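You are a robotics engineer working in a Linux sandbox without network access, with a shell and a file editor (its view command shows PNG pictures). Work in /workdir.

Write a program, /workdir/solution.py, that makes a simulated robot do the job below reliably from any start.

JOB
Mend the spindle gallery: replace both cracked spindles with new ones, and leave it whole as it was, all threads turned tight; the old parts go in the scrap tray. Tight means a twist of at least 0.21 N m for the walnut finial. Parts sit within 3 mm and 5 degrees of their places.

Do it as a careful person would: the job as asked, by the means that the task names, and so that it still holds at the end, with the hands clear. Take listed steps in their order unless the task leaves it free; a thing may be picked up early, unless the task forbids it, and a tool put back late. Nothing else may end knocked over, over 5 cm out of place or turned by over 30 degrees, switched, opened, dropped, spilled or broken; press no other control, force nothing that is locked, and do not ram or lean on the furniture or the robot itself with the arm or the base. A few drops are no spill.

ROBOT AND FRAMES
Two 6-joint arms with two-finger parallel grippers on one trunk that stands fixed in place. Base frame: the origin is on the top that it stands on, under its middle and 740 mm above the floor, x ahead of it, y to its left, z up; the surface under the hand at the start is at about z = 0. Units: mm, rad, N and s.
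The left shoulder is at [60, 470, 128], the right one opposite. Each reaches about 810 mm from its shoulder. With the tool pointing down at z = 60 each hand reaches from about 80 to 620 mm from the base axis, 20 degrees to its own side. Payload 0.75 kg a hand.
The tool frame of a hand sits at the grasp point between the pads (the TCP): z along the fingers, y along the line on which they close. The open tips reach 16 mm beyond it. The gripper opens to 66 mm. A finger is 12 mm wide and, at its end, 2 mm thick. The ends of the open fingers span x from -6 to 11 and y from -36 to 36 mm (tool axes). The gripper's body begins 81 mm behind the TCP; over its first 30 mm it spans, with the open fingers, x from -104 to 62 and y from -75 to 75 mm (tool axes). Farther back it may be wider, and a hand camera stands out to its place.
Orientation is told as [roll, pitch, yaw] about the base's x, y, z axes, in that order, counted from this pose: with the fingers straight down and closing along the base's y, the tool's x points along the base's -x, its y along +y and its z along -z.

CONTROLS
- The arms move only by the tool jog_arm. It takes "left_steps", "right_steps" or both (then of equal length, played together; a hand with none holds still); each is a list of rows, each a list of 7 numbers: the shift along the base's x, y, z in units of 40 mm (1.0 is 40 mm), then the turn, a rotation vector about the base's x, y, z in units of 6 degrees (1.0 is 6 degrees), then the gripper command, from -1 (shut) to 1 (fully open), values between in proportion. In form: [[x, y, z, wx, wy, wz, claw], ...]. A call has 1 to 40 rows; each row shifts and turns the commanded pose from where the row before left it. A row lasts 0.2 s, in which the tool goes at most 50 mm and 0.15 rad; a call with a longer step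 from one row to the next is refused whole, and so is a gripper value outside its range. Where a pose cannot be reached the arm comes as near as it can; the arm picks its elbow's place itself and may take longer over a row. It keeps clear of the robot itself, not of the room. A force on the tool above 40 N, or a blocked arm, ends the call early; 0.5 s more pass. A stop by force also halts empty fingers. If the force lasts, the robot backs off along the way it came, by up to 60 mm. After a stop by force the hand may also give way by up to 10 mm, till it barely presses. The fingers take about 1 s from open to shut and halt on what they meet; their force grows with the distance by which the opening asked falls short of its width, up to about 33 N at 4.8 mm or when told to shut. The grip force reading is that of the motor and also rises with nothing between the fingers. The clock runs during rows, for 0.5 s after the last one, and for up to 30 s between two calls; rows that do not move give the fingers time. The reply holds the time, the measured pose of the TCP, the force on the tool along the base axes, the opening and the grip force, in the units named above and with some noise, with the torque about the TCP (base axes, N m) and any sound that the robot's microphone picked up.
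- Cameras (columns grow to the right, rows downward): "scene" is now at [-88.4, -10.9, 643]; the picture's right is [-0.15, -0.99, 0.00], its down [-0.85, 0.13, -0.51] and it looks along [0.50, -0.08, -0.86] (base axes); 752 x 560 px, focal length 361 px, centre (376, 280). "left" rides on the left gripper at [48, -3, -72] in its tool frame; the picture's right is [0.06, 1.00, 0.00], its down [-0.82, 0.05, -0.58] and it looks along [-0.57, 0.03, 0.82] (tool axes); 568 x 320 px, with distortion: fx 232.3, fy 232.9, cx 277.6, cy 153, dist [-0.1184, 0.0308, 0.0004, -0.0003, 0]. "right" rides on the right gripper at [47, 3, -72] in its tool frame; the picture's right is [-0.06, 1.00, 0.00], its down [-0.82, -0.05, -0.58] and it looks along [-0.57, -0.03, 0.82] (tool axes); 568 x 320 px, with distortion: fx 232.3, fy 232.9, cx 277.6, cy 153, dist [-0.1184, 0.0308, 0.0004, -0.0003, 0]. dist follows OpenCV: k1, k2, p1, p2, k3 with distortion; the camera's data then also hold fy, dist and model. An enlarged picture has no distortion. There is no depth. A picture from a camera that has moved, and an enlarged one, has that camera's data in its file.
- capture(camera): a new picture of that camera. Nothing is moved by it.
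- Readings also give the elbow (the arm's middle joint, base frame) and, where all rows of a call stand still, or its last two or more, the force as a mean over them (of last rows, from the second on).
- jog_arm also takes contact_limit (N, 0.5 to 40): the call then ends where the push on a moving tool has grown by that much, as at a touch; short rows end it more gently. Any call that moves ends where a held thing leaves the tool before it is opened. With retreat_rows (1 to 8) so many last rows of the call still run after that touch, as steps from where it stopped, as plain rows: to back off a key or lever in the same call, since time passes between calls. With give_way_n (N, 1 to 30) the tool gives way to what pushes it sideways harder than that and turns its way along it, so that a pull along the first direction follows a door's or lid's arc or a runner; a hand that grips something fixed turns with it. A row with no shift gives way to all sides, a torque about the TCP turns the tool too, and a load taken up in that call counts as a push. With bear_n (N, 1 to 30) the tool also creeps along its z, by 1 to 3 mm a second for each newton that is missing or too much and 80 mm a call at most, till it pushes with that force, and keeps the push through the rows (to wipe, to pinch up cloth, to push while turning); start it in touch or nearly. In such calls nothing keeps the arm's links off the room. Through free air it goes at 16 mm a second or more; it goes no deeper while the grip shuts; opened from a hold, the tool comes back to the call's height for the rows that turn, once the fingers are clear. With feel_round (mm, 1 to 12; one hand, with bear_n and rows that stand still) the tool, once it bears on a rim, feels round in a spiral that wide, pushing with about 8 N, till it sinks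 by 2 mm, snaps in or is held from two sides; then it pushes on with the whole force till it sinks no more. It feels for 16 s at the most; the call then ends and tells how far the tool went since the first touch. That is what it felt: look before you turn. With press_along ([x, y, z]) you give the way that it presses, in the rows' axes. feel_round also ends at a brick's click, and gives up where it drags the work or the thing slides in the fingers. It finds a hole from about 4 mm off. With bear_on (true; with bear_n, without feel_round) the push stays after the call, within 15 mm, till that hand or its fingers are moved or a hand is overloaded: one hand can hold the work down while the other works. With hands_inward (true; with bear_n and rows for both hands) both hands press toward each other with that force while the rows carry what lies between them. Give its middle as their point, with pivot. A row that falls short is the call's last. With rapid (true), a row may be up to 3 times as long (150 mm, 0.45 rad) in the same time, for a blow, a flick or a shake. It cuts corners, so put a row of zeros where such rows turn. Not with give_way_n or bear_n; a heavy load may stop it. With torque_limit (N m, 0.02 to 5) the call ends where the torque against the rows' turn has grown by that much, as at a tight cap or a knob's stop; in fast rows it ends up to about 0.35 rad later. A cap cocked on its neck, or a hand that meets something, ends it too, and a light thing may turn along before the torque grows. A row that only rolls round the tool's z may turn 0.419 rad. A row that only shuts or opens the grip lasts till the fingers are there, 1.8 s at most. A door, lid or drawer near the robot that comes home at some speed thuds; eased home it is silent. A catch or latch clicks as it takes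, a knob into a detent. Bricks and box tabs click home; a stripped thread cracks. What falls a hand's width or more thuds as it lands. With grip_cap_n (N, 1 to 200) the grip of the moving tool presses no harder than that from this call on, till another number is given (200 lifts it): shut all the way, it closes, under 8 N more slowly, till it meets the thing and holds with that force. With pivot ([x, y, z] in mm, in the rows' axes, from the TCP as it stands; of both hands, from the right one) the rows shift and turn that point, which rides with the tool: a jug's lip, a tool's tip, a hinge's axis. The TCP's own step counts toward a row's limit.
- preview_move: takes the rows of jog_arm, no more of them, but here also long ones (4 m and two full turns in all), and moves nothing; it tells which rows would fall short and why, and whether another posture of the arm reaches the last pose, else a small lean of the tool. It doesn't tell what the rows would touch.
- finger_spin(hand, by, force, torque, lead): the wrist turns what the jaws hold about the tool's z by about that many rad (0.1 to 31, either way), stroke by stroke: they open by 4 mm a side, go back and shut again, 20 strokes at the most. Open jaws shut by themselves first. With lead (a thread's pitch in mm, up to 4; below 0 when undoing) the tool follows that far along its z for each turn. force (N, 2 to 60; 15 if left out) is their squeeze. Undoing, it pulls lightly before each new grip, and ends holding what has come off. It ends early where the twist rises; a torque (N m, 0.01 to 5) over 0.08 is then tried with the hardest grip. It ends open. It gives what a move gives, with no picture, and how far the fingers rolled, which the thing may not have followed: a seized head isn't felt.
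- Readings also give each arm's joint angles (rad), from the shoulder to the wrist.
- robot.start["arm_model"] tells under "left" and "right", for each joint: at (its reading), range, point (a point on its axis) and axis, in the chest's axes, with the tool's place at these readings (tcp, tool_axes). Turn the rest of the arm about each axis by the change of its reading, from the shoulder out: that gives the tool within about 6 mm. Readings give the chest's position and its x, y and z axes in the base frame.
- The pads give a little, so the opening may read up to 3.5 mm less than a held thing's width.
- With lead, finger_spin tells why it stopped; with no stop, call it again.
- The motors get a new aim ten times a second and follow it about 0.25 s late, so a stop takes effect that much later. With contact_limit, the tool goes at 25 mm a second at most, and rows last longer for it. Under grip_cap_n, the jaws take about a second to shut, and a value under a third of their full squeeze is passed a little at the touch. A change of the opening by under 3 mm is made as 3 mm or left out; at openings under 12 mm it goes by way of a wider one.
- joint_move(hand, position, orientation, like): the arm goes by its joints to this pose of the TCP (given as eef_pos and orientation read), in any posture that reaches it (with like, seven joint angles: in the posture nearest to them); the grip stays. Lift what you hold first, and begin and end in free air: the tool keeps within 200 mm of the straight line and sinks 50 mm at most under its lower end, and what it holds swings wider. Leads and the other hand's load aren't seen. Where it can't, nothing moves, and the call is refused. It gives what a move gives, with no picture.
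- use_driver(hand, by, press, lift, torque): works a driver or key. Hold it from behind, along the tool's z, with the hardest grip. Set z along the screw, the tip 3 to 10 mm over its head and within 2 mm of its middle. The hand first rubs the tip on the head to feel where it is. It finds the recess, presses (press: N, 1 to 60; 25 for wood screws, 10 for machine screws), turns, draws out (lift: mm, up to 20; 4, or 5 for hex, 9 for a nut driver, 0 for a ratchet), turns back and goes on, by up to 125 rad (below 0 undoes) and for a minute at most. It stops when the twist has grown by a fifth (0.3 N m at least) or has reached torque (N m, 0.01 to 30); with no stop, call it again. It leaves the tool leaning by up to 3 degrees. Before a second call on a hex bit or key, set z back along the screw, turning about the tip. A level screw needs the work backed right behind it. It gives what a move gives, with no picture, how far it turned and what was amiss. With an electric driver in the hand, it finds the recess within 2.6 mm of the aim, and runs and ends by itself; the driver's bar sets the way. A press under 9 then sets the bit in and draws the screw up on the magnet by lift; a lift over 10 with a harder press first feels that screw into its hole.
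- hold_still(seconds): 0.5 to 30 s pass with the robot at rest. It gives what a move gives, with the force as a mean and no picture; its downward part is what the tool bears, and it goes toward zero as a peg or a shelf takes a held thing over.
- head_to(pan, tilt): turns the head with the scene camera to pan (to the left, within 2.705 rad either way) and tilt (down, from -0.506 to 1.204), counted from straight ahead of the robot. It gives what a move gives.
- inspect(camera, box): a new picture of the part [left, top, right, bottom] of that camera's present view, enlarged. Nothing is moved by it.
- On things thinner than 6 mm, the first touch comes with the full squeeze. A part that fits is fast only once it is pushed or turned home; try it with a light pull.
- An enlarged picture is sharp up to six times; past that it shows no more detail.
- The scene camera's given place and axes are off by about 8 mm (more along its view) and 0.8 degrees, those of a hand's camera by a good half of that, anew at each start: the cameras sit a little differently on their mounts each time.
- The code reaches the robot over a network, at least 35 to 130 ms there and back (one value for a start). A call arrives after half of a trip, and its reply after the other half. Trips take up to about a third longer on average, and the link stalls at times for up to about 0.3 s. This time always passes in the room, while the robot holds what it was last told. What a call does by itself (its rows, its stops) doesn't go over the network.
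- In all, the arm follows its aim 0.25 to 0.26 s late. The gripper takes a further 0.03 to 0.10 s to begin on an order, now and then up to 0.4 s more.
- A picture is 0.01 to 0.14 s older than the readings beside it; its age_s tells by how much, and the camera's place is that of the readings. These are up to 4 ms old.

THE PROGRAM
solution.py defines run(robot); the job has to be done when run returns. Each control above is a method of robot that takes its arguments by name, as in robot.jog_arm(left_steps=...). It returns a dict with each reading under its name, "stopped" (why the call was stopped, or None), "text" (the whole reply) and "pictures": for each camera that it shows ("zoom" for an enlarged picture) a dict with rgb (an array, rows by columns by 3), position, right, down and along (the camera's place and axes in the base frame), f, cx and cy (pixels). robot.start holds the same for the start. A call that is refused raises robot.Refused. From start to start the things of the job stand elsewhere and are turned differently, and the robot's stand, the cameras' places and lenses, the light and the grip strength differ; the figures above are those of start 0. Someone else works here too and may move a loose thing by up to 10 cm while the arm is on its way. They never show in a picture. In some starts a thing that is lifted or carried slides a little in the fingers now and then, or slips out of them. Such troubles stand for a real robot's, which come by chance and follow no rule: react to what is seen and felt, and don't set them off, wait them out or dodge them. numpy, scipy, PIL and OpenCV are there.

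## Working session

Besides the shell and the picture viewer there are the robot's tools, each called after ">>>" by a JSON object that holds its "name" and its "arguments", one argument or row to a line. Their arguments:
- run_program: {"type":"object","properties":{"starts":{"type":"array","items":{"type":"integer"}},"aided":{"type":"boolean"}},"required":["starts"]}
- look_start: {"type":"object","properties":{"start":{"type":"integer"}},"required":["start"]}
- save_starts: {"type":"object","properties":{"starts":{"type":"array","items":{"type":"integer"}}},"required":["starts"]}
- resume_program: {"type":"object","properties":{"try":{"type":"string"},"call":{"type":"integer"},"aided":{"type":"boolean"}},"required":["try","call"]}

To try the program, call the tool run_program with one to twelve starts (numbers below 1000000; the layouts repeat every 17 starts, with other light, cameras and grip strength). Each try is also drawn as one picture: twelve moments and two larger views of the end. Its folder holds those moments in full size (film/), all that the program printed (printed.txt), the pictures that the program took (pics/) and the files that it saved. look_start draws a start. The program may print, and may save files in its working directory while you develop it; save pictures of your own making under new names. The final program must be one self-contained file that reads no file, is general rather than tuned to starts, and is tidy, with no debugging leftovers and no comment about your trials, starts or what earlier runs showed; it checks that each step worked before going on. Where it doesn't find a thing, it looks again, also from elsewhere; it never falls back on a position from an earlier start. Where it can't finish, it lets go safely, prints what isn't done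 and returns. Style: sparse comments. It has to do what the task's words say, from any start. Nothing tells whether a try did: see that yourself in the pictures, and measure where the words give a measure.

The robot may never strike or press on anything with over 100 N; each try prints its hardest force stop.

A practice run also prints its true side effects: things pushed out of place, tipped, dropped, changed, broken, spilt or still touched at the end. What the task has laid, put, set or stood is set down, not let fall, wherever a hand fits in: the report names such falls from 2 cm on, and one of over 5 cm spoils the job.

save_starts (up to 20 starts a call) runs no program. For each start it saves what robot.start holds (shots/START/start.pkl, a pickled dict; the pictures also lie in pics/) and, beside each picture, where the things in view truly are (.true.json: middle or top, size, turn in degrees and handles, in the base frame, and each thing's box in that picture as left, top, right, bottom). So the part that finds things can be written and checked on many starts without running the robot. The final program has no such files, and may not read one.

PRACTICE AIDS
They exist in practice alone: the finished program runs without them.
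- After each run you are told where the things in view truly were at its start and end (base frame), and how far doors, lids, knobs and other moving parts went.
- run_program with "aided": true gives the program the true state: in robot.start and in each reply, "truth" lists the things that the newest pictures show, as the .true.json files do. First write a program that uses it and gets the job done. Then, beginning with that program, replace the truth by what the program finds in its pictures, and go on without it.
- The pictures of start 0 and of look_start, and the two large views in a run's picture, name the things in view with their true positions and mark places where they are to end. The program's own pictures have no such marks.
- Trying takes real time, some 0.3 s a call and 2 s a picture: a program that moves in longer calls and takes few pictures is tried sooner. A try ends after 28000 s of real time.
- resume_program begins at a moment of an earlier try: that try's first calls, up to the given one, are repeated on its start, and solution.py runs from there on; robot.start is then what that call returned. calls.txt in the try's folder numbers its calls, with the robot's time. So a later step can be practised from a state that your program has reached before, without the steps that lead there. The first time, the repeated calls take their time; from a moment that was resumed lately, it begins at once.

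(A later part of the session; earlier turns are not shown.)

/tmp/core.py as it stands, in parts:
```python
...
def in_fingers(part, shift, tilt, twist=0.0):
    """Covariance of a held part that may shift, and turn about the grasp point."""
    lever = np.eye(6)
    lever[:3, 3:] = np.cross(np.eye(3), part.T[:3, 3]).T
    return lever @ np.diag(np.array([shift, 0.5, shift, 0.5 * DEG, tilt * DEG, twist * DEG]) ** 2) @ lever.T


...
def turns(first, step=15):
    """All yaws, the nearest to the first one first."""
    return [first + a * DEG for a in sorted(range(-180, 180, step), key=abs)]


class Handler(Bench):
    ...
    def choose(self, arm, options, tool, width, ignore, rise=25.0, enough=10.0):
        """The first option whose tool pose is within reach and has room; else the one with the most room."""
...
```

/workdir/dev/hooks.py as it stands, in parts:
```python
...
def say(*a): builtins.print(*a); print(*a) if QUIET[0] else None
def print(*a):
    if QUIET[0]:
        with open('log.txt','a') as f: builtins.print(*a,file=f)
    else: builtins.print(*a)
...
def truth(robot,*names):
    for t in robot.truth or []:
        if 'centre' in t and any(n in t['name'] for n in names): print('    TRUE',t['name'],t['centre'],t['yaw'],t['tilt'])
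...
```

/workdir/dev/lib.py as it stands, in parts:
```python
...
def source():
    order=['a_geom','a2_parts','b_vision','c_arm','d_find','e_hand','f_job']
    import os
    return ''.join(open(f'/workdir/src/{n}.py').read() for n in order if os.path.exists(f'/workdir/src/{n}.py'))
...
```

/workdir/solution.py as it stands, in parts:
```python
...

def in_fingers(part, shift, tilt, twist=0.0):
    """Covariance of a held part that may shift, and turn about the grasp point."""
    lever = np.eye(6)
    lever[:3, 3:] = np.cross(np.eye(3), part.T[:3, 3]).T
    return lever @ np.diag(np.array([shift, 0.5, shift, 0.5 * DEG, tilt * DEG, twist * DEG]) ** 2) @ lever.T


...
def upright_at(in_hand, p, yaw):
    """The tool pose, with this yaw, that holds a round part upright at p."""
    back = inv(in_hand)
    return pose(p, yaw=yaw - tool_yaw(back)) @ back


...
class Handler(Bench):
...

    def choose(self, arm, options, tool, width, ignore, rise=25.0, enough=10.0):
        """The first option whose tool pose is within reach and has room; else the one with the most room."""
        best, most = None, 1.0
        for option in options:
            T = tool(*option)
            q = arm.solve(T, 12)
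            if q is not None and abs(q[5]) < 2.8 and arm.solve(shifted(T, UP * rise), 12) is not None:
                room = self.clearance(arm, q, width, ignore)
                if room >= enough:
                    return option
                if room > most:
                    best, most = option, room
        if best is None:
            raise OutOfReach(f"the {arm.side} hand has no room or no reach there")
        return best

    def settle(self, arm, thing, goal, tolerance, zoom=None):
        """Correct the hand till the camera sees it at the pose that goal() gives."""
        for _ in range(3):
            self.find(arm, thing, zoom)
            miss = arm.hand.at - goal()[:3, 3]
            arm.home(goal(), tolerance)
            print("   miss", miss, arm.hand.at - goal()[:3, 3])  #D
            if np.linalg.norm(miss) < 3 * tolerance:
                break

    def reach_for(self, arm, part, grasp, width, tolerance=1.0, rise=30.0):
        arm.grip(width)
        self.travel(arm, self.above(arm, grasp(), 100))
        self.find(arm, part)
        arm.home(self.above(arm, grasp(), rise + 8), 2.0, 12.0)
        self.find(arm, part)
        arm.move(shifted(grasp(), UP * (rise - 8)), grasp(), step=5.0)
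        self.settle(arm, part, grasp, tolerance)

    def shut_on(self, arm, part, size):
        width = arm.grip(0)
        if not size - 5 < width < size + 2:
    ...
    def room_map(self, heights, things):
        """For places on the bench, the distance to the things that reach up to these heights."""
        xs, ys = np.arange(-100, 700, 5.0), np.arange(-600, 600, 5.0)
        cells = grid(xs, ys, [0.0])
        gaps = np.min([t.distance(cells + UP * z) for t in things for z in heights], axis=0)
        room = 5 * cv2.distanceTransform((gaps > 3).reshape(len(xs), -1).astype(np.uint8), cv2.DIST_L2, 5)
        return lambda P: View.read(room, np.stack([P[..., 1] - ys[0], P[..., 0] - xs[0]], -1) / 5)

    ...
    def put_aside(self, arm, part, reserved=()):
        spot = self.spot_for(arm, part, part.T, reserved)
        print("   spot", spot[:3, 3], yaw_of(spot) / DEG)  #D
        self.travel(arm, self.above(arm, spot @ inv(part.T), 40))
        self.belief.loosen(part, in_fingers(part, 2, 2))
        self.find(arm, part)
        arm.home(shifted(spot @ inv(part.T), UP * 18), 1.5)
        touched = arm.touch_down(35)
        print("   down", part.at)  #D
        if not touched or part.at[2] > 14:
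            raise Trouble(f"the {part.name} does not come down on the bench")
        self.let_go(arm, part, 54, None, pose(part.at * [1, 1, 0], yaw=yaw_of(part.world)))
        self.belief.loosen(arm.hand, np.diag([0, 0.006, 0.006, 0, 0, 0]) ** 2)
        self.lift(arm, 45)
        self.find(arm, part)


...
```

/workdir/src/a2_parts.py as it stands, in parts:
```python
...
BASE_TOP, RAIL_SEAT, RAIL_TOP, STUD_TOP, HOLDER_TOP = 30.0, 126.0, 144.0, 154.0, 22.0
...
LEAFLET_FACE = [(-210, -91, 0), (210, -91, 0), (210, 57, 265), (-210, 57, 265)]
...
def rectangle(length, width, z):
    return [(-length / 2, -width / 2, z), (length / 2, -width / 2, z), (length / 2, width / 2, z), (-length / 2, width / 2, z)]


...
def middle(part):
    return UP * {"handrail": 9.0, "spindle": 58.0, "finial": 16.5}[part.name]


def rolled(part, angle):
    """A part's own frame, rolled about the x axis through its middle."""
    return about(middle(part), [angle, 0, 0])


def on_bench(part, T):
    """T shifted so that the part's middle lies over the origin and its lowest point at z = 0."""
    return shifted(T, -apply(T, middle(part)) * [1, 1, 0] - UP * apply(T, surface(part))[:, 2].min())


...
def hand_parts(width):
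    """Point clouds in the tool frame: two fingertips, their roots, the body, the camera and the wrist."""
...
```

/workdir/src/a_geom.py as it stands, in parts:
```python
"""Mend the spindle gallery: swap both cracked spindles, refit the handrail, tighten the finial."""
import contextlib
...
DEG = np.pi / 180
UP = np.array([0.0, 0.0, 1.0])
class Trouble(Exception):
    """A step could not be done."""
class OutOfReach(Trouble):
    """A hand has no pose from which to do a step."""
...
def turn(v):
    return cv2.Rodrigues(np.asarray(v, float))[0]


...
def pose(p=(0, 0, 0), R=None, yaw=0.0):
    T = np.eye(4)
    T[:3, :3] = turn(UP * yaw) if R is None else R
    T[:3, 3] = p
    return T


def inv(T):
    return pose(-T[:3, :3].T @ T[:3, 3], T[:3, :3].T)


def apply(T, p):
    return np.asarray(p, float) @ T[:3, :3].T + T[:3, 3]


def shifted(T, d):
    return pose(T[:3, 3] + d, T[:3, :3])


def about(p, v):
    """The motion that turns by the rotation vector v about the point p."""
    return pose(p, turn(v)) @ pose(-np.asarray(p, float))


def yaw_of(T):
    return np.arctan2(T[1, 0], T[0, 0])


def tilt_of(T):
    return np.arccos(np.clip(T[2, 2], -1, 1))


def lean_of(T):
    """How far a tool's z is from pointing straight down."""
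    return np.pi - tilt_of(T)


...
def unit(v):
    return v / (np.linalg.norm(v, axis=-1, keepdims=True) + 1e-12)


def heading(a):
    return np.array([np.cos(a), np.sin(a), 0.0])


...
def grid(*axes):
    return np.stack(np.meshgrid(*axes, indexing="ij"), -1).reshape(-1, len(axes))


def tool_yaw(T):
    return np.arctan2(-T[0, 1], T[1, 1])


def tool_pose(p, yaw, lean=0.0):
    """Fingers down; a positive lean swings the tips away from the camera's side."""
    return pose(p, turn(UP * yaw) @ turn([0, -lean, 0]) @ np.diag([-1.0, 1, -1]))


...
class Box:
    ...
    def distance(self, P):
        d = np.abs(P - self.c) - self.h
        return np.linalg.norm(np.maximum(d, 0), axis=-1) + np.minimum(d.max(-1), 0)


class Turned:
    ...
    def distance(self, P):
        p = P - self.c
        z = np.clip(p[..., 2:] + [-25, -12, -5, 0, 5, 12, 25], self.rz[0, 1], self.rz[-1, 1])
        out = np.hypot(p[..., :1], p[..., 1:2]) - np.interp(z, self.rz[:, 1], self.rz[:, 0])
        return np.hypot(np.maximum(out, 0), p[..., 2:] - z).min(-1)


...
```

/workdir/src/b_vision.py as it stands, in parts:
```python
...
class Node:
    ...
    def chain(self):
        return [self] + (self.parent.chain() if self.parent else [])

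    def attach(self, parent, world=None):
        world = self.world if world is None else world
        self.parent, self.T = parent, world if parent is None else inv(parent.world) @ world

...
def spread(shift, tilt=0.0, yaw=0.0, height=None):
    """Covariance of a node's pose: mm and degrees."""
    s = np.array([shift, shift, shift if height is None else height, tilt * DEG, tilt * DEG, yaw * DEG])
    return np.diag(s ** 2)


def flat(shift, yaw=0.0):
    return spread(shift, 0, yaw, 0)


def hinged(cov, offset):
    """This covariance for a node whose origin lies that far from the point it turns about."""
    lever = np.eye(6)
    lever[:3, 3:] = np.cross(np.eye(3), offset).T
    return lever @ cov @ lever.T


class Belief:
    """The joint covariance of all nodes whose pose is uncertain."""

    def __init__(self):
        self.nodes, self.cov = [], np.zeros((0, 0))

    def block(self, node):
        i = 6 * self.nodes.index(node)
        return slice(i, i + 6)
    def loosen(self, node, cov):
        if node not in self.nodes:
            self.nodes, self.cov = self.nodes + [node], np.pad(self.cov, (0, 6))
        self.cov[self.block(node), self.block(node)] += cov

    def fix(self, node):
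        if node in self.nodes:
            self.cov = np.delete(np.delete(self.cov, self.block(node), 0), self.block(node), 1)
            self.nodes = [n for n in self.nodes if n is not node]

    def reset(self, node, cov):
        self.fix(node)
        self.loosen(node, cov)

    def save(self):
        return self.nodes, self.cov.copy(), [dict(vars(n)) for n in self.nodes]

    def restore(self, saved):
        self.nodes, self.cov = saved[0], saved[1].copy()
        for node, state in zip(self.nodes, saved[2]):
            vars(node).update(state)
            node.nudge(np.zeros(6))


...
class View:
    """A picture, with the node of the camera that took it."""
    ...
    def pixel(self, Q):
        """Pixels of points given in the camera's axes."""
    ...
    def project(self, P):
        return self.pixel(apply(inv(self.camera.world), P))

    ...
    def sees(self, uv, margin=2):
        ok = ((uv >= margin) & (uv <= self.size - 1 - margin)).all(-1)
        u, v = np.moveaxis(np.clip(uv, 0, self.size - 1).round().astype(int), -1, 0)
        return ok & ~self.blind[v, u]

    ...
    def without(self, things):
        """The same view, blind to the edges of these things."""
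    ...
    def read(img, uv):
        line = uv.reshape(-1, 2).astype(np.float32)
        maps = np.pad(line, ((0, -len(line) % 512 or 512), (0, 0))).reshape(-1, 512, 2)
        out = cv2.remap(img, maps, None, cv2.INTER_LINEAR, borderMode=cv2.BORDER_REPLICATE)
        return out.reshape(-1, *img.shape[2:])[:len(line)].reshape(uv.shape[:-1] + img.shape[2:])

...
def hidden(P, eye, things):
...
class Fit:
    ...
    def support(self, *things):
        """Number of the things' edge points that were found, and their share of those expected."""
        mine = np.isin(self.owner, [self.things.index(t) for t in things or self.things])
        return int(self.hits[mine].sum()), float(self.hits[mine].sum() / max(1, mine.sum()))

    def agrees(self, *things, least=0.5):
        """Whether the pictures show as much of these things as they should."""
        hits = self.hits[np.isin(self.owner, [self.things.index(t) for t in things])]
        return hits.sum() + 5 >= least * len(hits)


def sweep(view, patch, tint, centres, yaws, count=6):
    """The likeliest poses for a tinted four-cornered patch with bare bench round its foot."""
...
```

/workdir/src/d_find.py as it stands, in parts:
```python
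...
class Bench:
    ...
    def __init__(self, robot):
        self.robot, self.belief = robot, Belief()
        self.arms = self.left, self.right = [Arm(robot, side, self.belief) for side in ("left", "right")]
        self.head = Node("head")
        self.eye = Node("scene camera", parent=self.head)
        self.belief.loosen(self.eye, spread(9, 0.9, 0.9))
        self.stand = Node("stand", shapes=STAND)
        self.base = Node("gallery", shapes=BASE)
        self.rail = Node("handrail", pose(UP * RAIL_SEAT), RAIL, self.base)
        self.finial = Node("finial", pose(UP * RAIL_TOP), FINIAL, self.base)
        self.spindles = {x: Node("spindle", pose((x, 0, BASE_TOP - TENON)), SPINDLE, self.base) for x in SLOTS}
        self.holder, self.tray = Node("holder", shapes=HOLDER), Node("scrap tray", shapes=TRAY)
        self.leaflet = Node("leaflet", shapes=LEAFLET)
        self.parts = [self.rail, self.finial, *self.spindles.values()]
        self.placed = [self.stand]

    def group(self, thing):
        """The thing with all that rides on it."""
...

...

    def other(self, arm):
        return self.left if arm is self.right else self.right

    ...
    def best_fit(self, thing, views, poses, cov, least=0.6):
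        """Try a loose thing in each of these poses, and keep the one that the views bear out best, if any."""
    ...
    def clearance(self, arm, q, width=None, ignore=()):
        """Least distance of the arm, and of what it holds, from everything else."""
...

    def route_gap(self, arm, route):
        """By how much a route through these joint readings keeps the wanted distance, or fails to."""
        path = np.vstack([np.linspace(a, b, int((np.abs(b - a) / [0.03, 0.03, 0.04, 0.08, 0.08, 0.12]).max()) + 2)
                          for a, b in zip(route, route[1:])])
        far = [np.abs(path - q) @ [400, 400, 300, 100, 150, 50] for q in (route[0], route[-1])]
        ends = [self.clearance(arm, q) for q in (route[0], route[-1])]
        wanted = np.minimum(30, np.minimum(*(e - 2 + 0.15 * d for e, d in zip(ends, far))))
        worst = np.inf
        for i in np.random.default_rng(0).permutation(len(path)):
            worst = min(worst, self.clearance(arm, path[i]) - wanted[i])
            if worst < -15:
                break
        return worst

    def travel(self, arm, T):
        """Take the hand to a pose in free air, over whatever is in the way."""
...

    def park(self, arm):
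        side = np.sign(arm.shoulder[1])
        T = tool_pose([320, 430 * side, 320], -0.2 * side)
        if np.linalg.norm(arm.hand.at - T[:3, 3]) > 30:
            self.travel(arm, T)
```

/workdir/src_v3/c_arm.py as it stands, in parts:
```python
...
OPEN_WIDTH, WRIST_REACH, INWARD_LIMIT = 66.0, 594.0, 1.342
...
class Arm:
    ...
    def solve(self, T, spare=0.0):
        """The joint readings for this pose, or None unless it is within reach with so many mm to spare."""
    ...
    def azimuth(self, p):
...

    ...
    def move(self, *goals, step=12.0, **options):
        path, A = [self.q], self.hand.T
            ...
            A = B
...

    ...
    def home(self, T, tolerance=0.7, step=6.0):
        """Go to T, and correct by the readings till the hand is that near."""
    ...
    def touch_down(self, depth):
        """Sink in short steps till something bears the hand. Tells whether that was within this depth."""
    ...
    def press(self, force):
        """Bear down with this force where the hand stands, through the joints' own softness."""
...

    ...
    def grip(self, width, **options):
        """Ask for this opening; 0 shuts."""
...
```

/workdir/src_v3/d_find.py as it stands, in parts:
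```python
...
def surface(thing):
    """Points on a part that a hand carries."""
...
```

```bash
cd /workdir; python3 - <<'EOF'
def sub(f,a,b):
    s=open(f).read(); assert s.count(a)==1,(f,a,s.count(a)); open(f,'w').write(s.replace(a,b))
d='src/d_find.py'
sub(d,'''    def route_gap(self, arm, route):''','''    def choose(self, arm, options, tool, width, ignore, rise=25.0, enough=10.0):
        """The first option whose tool pose is within reach and has room; else the one with the most room."""
        best, most = None, 1.0
        for option in options:
            T = tool(*option)
            q = arm.solve(T, 12)
            if q is not None and abs(q[5]) < 2.8 and arm.solve(shifted(T, UP * rise), 12) is not None:
                room = self.clearance(arm, q, width, ignore)
                if room >= enough:
                    return option
                if room > most:
                    best, most = option, room
        if best is None:
            raise OutOfReach(f"the {arm.side} hand has no room or no reach there")
        return best

    def above(self, arm, T, height):
        """T raised by this height, leaning as much as the reach needs."""
        out = heading(arm.azimuth(T[:3, 3]))
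        foot = ([(T @ part.T)[:3, 3] for part in self.held(arm)] + [T[:3, 3]])[0]
        for lean in np.arange(0, 40, 3) * DEG:
            for axis in (np.cross(out, UP), out, -out):
                high = shifted(about(foot, axis * lean) @ T, UP * height)
                if arm.solve(high, 8) is not None:
                    return high
        raise OutOfReach(f"the {arm.side} hand cannot get above {T[:3, 3].round()}")

    def lift(self, arm, height):
        steps = [shifted(arm.hand.T, UP * min(height, 28))]
        if height > 28:
            try:
                steps.append(self.above(arm, arm.hand.T, height))
            except OutOfReach:
                steps.append(shifted(arm.hand.T, UP * height))
        arm.move(*steps, step=3.0 if height < 50 else 6.0, learn=False)

    def route_gap(self, arm, route):''')
sub(d,'''    def park(self, arm):
        side = np.sign(arm.shoulder[1])
        T = tool_pose([320, 430 * side, 320], -0.2 * side)
        if np.linalg.norm(arm.hand.at - T[:3, 3]) > 30:
            self.travel(arm, T)
''','''    def park(self, *arms):
        for arm in arms:
            side = np.sign(arm.shoulder[1])
            T = tool_pose([320, 430 * side, 320], -0.2 * side)
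            if np.linalg.norm(arm.hand.at - T[:3, 3]) > 30:
                self.travel(arm, T)
''')
sub(d,'''        self.placed = [self.stand]
''','''        self.placed, self.strays = [self.stand], []
''')
sub(d,'''    def other(self, arm):''','''    def forget(self, thing):
        self.placed, self.strays = ([t for t in things if t is not thing] for things in (self.placed, self.strays))

    def other(self, arm):''')
sub('src/a_geom.py','''def tool_yaw(T):''','''def turns(first=0.0, step=15):
    """All yaws, the nearest to the first one first."""
    return [first + a * DEG for a in sorted(range(-180, 180, step), key=abs)]


def tool_yaw(T):''')
sub('src/b_vision.py','''class Belief:''','''def in_fingers(part, shift, tilt, twist=0.0):
    """Covariance of a held part that may shift, and turn about the grasp point."""
    return hinged(np.diag(np.array([shift, 0.5, shift, 0.5 * DEG, tilt * DEG, twist * DEG]) ** 2), part.T[:3, 3])


class Belief:''')
sub('dev/lib.py',"'d_find','e_hand'","'d_find','d2_seek','e_hand'")
EOF
cat > src/d2_seek.py <<'EOF'


# ---------------------------------------------------------------- finding

LYING = pose(R=turn([0, np.pi / 2, 0]))
QUARTERS = np.array([(200, 250, 0), (200, -250, 0), (420, 150, 0), (420, -150, 0)], float)


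class Finder(Bench):
    """Measuring things where they should be, and searching for them where they are not."""

    def look(self, arm, thing, zoom=None, more=()):
        """Measure a thing, and what the hand holds, with the hand's camera."""
        root, held = thing.chain()[-1], self.held(arm)
        things = [t for t in self.group(root) if t.shapes and t not in held] + held
        views = [self.view(arm)] + ([] if zoom is None else [self.view(arm, zoom)]) + list(more)
        for wide in (False, True):
            saved = self.belief.save()
            if root in self.placed:
                self.belief.loosen(root, flat(7, 3) if wide else flat(0.3, 0.1))
            if wide:
                self.belief.loosen(arm.hand, np.eye(6) * 0.006 ** 2)
                for part in things:
                    if isinstance(part.parent, Hand):
                        self.belief.loosen(part, in_fingers(part, 4, 5, 0.5))
            fit = self.fit(views, things, 0.5)
            fit and print("   agree", *["%s %d/%.2f" % (t.name[:4], *fit.support(t)) for t in [thing] + held])  #D
            if fit and fit.agrees(*self.group(thing)) and all(fit.agrees(t) for t in held):
                return fit
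            self.belief.restore(saved)
        return None

    def find(self, arm, thing, zoom=None, more=()):
        if not self.look(arm, thing, zoom, more):
            raise Trouble(f"the {thing.name} is not where it was")

    def hover(self, P, height, swing=0.0):
        """Bring a hand's camera to where it sees most of these points from that high. Gives the arm."""
        target = P.mean(0)
        things = [t for t in self.things() if t.distance(target[None])[0] > 0 and t is not self.stand]

        def tool(arm, yaw, lean):
            T = tool_pose([0, 0, 0], yaw, lean)
            C = T @ arm.lens
            return shifted(T, target - C[:3, 3] + C[:3, 2] * height / C[2, 2])

        def unseen(option):
            C = tool(*option) @ option[0].lens
            uv = option[0].whole.pixel(apply(inv(C), P))
            return round(4 * (hidden(P, C[:3, 3], things) | ~option[0].whole.sees(uv, 25)).mean())

        for arm in sorted(self.arms, key=lambda a: np.linalg.norm(a.shoulder - target) + 100 * len(self.held(a))):
            self.park(self.other(arm))
            options = [(arm, yaw, lean * DEG) for yaw in turns(arm.azimuth(target) + swing, 30) for lean in (-15, 0, 15)]
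            with contextlib.suppress(OutOfReach):
                self.travel(arm, tool(*self.choose(arm, sorted(options, key=unseen), tool, OPEN_WIDTH, (), 0, 30)))
                if not self.held(arm):
                    arm.grip(OPEN_WIDTH)
                return arm
        return None

    def views_of(self, P):
        """Pictures of some points: from the scene camera, then from a hand on ever new sides."""
        self.park(*self.arms)
        yield self.view(around=P)
        for swing in (0.0, 1.5, -1.5):
            if arm := self.hover(P, 320, swing):
                yield self.view(arm)

    def guesses(self, thing, view, centres):
        """Poses in which a view may show a thing that rests on the bench."""
        if thing is self.leaflet:
            centres = grid(np.arange(380, 760, 8.0), np.arange(-250, 250, 8.0), [0.0])
            return sweep(view, LEAFLET_FACE, view.tint("pale"), centres, np.arange(-135, -45, 3) * DEG)
        upright = np.eye(4)
        rests = {"gallery": [((300, 32, RAIL_TOP) if self.rail.parent is thing else (300, 44, BASE_TOP), upright)],
                 "holder": [((184, 96, HOLDER_TOP), upright)], "scrap tray": [((130, 190, 30), upright)],
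                 "handrail": [((300, 32, 18), upright), ((300, 18, 32), rolled(self.rail, np.pi / 2))],
                 "spindle": [((96, 15, 9.5), LYING)], "finial": [((28, 28, 16.5), upright)]}[thing.name]
        tint = view.tint("red" if thing is self.tray else "wood")
        yaws = yaw_of(thing.T) + np.arange(-90, 90, 180 if thing is self.finial else 4) * DEG
        return [T @ (on_bench(thing, rest) if thing in self.parts else rest)
                for size, rest in rests for T in sweep(view, rectangle(*size), tint, centres, yaws)]

    def slack(self, thing):
        """How far a thing may be from a guess at its pose. A fallen part may lie on another one, or lean on it."""
        if thing not in self.parts:
            return flat(12, 4)
        return spread(8, 0, 15, 8) if thing is self.finial else spread(8, 6, 4, 8)

    def unexplained(self, view, thing):
        return view.without([t for t in self.things() if thing not in t.chain() and t is not self.stand])

    def examine(self, part):
        """Look at a stray part from close by, and settle which way up it lies. Tells whether it is there."""
        P = apply(part.world, surface(part))
        arm = self.hover(P, 270 if part is self.rail else 190)
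        around = (P[:, None] + grid((-25, 25), (-25, 25), [0.0])).reshape(-1, 3)
        views = [self.unexplained(self.view(a, around), part) for a in [arm] * bool(arm) + [None]]
        poses = [part.T @ rolled(part, k * np.pi / 2) for k in range(4 if part is self.rail else 1)]
        if part is self.finial:
            centre = apply(part.T, middle(part))
            poses = [shifted(T, centre) @ pose(-middle(part)) for T in [pose()] + [pose(yaw=a) @ LYING for a in turns(0, 45)]]
        found = self.best_fit(part, views, poses, self.slack(part) / 3)
        say("   examined", part.name, found, apply(part.T, middle(part)), part.T[:3, 2], part.T[:3, 0]); truth(self.robot, part.name)  #D
        return found

    def still_there(self, thing, view):
        saved = self.belief.save()
        self.belief.loosen(thing, flat(4, 2))
        if self.fit([view], self.group(thing), 0.7 if thing is self.tray else 0.8):
            return True
        self.belief.restore(saved)
        return False

    def locate(self, thing):
        """Find a loose thing: where it was, else near there, else anywhere on the bench. Tells whether it did."""
        last, known, small = thing.T, thing in self.placed, thing in self.parts
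        centres = grid(np.arange(20, 640, 5.0), np.arange(-520, 520, 5.0), [0.0])
        centres = centres[np.min([np.linalg.norm(centres - arm.shoulder, axis=1) for arm in self.arms], axis=0) < 680]
        views = [] if small else [self.plain]
        if thing is not self.leaflet:
            square = grid((-170, 170), (-170, 170), [0.0])
            places = [thing.at * [1, 1, 0]] * (known or small) + list(QUARTERS)
            views = itertools.chain(views, *(self.views_of(p + square) for p in places))
        for view in views:
            thing.T = last
            if known and self.still_there(thing, view):
                return True
            if thing is self.tray:
                self.parts = [p for p in self.parts if p.parent is not thing]
            view = self.unexplained(view, thing)
            fallen = [shifted(last, -UP * h) for h in np.arange(0, last[2, 3] + 8, 15.0)] * (known or small)
            if self.best_fit(thing, [view], fallen + self.guesses(thing, view, centres), self.slack(thing)):
                self.forget(thing)
                self.placed = self.placed + [thing]
                say("   located", thing.name, last[:3, 3], thing.at, "%.0f %.0f" % (yaw_of(last) / DEG, yaw_of(thing.T) / DEG)) if known or small else None  #D
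                if not small or self.examine(thing):
                    self.strays = self.strays + [thing] * small
                    return True
                self.forget(thing)
                known = False
                centres = centres[np.linalg.norm((centres - apply(thing.T, middle(thing)))[:, :2], axis=1) > 25]
        thing.T = last
        return False
EOF
cat > src/e_hand.py <<'EOF'


# ---------------------------------------------------------------- handling

WEIGHT = {"finial": 0.15, "handrail": 1.2, "spindle": 0.15, "gallery": 4.6}
OPENING = {"finial": 55, "handrail": 55, "spindle": 36}
PAD_MIDDLE, LOWEST_LEAN = 2.5, 36 * DEG


def grasp_at(p, yaw, lean=0.0, short=0.0):
    """The tool pose with the middle of the pads at p, or so much short of it."""
    return tool_pose(p, yaw, lean) @ pose([-PAD_MIDDLE, 0, -short])


def upright_at(in_hand, p, yaw):
    """The tool pose, with this yaw, that holds a round part upright at p."""
    back = inv(in_hand)
    return pose(p, yaw=yaw - tool_yaw(back)) @ back


def laid(part, in_hand):
    """The pose, over the origin, in which a part held that way is put down; and that in which it then rests."""
    tool = inv(in_hand)
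    axis, lean = unit(np.cross(tool[:3, 2], -UP)), lean_of(tool)
    rest = np.pi / 2 * ((lean + 34 * DEG) // (np.pi / 2))
    down = np.clip(rest, lean - LOWEST_LEAN, lean + LOWEST_LEAN)
    return [on_bench(part, pose(R=turn(axis * angle))) for angle in (down, rest)]


class Handler(Finder):
    """Taking, passing on and putting down."""

    def settle(self, arm, thing, goal, tolerance):
        """Correct the hand till the camera sees it at the pose that goal() gives."""
        for _ in range(3):
            self.find(arm, thing)
            miss = arm.hand.at - goal()[:3, 3]
            arm.home(goal(), tolerance)
            print("   miss", miss, arm.hand.at - goal()[:3, 3])  #D
            if np.linalg.norm(miss) < 3 * tolerance:
                break

    def reach_for(self, arm, thing, grasp, width, tolerance=1.0):
        self.park(self.other(arm))
        self.travel(arm, self.above(arm, grasp(), 100))
        arm.grip(width)
        self.find(arm, thing)
        arm.home(self.above(arm, grasp(), 41), 2.0, 12.0)
        self.find(arm, thing)
        arm.move(shifted(grasp(), UP * 25), grasp(), step=5.0)
        self.settle(arm, thing, grasp, tolerance)

    def shut_on(self, arm, thing, size):
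        width = arm.grip(0)
        if not size - 5 < width < size + 2:
            arm.grip(size + 18)
            raise Trouble(f"the fingers closed to {width:.0f} mm at the {thing.name}")

    def take(self, arm, part, G, size):
        """Pick up a part; G is the tool's pose in the part's frame, size the part's width there."""
        self.reach_for(arm, part, lambda: part.world @ G, OPENING[part.name], 0.7)
        self.shut_on(arm, part, size)
        self.own(arm, part)
        self.lift(arm, 135 if part.name == "spindle" else 42)

    def own(self, arm, part):
        """From now on the part rides in this hand; a spindle counts its held end as its top."""
        root = part.chain()[-1]
        if root in self.placed:
            self.belief.loosen(root, flat(1, 0.5))
        part.attach(arm.hand)
        if part.name == "spindle" and inv(part.T)[2, 3] < 40:
            part.T = part.T @ rolled(part, np.pi)
        self.forget(part)
        self.belief.reset(part, in_fingers(part, 1.0, 1.5, 0.7 * (part is self.rail)))
        arm.load = WEIGHT[part.name]

    def let_go(self, arm, part, width, parent, T):
        arm.press(0)
        arm.grip(width)
        self.disown(arm, part, parent, T)

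    def disown(self, arm, part, parent, T):
        part.parent, part.T, arm.load = parent, T, 0.0
        self.belief.fix(part)
        if parent is None:
            self.placed = self.placed + [part]
        self.belief.loosen(part.chain()[-1], flat(1.5, 0.7 * (part is not self.finial or parent is not None)))

    # ------------------------------------------------------------ from hand to hand

    def meetings(self, giver, part, grasps):
        """Poses at which one hand can hold a part out to the other, each with the grasp that this one takes."""
        taker, mine = self.other(giver), inv(part.T)
        toward = unit(taker.shoulder - giver.shoulder)
        hand = apply(mine, np.vstack(hand_parts(round(giver.width))))
        ways = []
        for rank, G, size in grasps:
            apart = unit(mine[:3, 2] - G[:3, 2])
            if apart @ mine[:3, 2] > 0.5 and cdist(hand, apply(G, np.vstack(hand_parts(60)))).min() > 14:
                side = unit(np.cross(apart, mine[:3, 2] + 0.01 * mine[:3, 0]))
                R = np.array([toward, UP, np.cross(toward, UP)]).T @ np.array([apart, np.cross(side, apart), side])
                for angle in turns(0, 20):
                    M = pose(R=turn(toward * angle) @ R) @ pose(-(mine[:3, 3] + G[:3, 3]) / 2)
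                    tools = np.array([M @ mine, M @ G])
                    if tools[:, 2, 2].max() < 0.1:
                        ways.append((rank + (tools[:, 2, 2] + 0.3 * tools[:, 2, 0]).sum() / 2, M, G, size))
        for _, M, G, size in sorted(ways, key=lambda way: way[0])[:150]:
            for z, x, y in grid((240, 290, 400, 500), (250, 200, 320), (-40, 20, -100)):
                T = shifted(M, (x, y, z))
                q = taker.solve(T @ G, 12)
                if q is not None and abs(q[5]) < 2.8 and taker.solve(T @ G @ pose(-UP * 80), 12) is not None:
                    yield T @ mine, G, size

    def hand_over(self, giver, part, grasps):
        taker = self.other(giver)
        self.park(taker)
        T, G, size = self.choose(giver, self.meetings(giver, part, grasps), lambda T, *_: T, giver.width, (), 0, 30)
        print("   meet", T[:3, 3], T[:3, 2], (T @ part.T @ G)[:3, 2], G[:3, 3], G[:3, 2])  #D

        def grasp(short=0.0):
            return part.world @ G @ pose(-UP * short)

        self.travel(giver, T)
        self.belief.loosen(part, in_fingers(part, 2, 3))
        self.find(giver, part)
        taker.grip(60)
        self.travel(taker, grasp(80))
        self.find(taker, part)
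        taker.move(grasp(30))
        self.find(taker, part)
        taker.move(grasp(), step=5)
        self.settle(taker, part, grasp, 1.5)
        self.shut_on(taker, part, size)
        giver.load = 0.0
        self.own(taker, part)
        giver.grip(giver.width + 28)
        giver.move(giver.hand.T @ pose(-UP * 45), step=6)
        self.park(giver)

    # ------------------------------------------------------------ onto the bench

    def room_map(self, heights, things):
        """For places on the bench, the distance to the things that reach up to these heights."""
        xs, ys = np.arange(-100, 700, 5.0), np.arange(-600, 600, 5.0)
        cells = grid(xs, ys, [0.0])
        gaps = np.min([t.distance(cells + UP * z) for t in things for z in heights], axis=0)
        room = 5 * cv2.distanceTransform((gaps > 3).reshape(len(xs), -1).astype(np.uint8), cv2.DIST_L2, 5)
        return lambda P: View.read(room, np.stack([P[..., 1] - ys[0], P[..., 0] - xs[0]], -1) / 5)

    def free_spots(self, arms, part, reserved):
        """Places for a part on bare bench top within reach of these arms, the best first."""
        things = [t for t in self.placed if t is not part] + list(reserved)
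        low, tall = self.room_map((5, 20), things), self.room_map((80, 125), things)
        long = part is self.rail
        foot = grid(np.linspace(-150, 150, 21), (-16, 16), [0.0]) if long else np.zeros((0, 3))
        foot = np.vstack([foot, grid((-20, 20), (-40, 0, 40), [0.0])])
        body = grid(np.linspace(-95, 95, 5), np.linspace(-75, 75, 5), [0.0])
        centres = grid(np.arange(70, 520, 10.0), np.arange(-400, 400, 10.0), [0.0])
        out = (centres[:, None] - [arm.shoulder for arm in arms])[..., :2]
        reach = np.linalg.norm(out, axis=2)
        ok = ((reach > 260) & (reach < 410 + 100 * len(arms)) & (out[..., 0] > reach * np.cos(INWARD_LIMIT - 0.08))).all(1)
        centres, stretch = centres[ok], np.maximum(reach[ok] - 510, 0).sum(1)
        found = []
        for yaw in np.arange(0, 180, 10 if long else 30) * DEG:
            P, Q = (centres[:, None] + apply(pose(yaw=yaw), points) for points in (foot, body))
            room = np.minimum(low(P).min(1), tall(Q).min(1) + 5)
            uv = self.plain.project(np.hstack([P, Q]))
            bare = (self.plain.read(self.bare, uv) / 255 * self.plain.sees(uv)).mean(1)
            cost = 0.3 * np.linalg.norm(centres - self.base.at, axis=1) + stretch - 6 * np.minimum(room, 45) - 600 * bare
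            found += [(c, p, yaw) for c, p, r, g in zip(cost, centres, room, bare) if r > 14 and g > 0.6]
        return [pose(p, yaw=yaw) for _, p, yaw in sorted(found, key=lambda f: f[0])[:400]]

    def spot_for(self, arm, part, in_hand, user, reserved=()):
        """Where an arm can lay down a part that it holds that way, for the user arm to take up later."""
        down, rest = laid(part, in_hand)
        spots = [spot @ pose(yaw=k * np.pi) for spot in self.free_spots({arm, user}, part, reserved) for k in (0, 1)]
        if part is self.finial and tilt_of(rest) > 1:  # its top toward the arm, so that the next grasp can stand it up
            spots = [spot for spot in spots if (spot @ rest)[:3, 2] @ heading(user.azimuth(spot[:3, 3])) < -0.6]
        return self.choose(arm, [(spot,) for spot in spots], lambda spot: spot @ down @ inv(in_hand), 55, [part], 25, 15)[0]

    def put_aside(self, arm, part, user, reserved=()):
        self.park(self.other(arm))
        spot = self.spot_for(arm, part, part.T, user, reserved)
        print("   spot", spot[:3, 3], yaw_of(spot) / DEG)  #D
        self.travel(arm, self.above(arm, spot @ laid(part, part.T)[0] @ inv(part.T), 40))
        self.belief.loosen(part, in_fingers(part, 2, 2))
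        self.find(arm, part)
        down, rest = laid(part, part.T)
        arm.home(shifted(spot @ down @ inv(part.T), UP * 18), 1.5)
        touched = arm.touch_down(35)
        print("   down", part.at)  #D
        if not touched or apply(part.world, surface(part))[:, 2].min() > 14:
            raise Trouble(f"the {part.name} does not come down on the bench")
        spot = part.world @ inv(down)
        self.let_go(arm, part, 54, None, pose(spot[:3, 3] * [1, 1, 0], yaw=yaw_of(spot)) @ rest)
        self.belief.loosen(arm.hand, np.diag([0, 0.006, 0.006, 0, 0, 0]) ** 2)
        self.lift(arm, 45)
        if arm is user and tilt_of(down) < 3 * DEG:
            return self.find(arm, part)
        self.strays = self.strays + [part]
        if not self.examine(part):
            raise Trouble(f"the {part.name} has not stayed where it was put")
EOF
```

```text
(no output)
```

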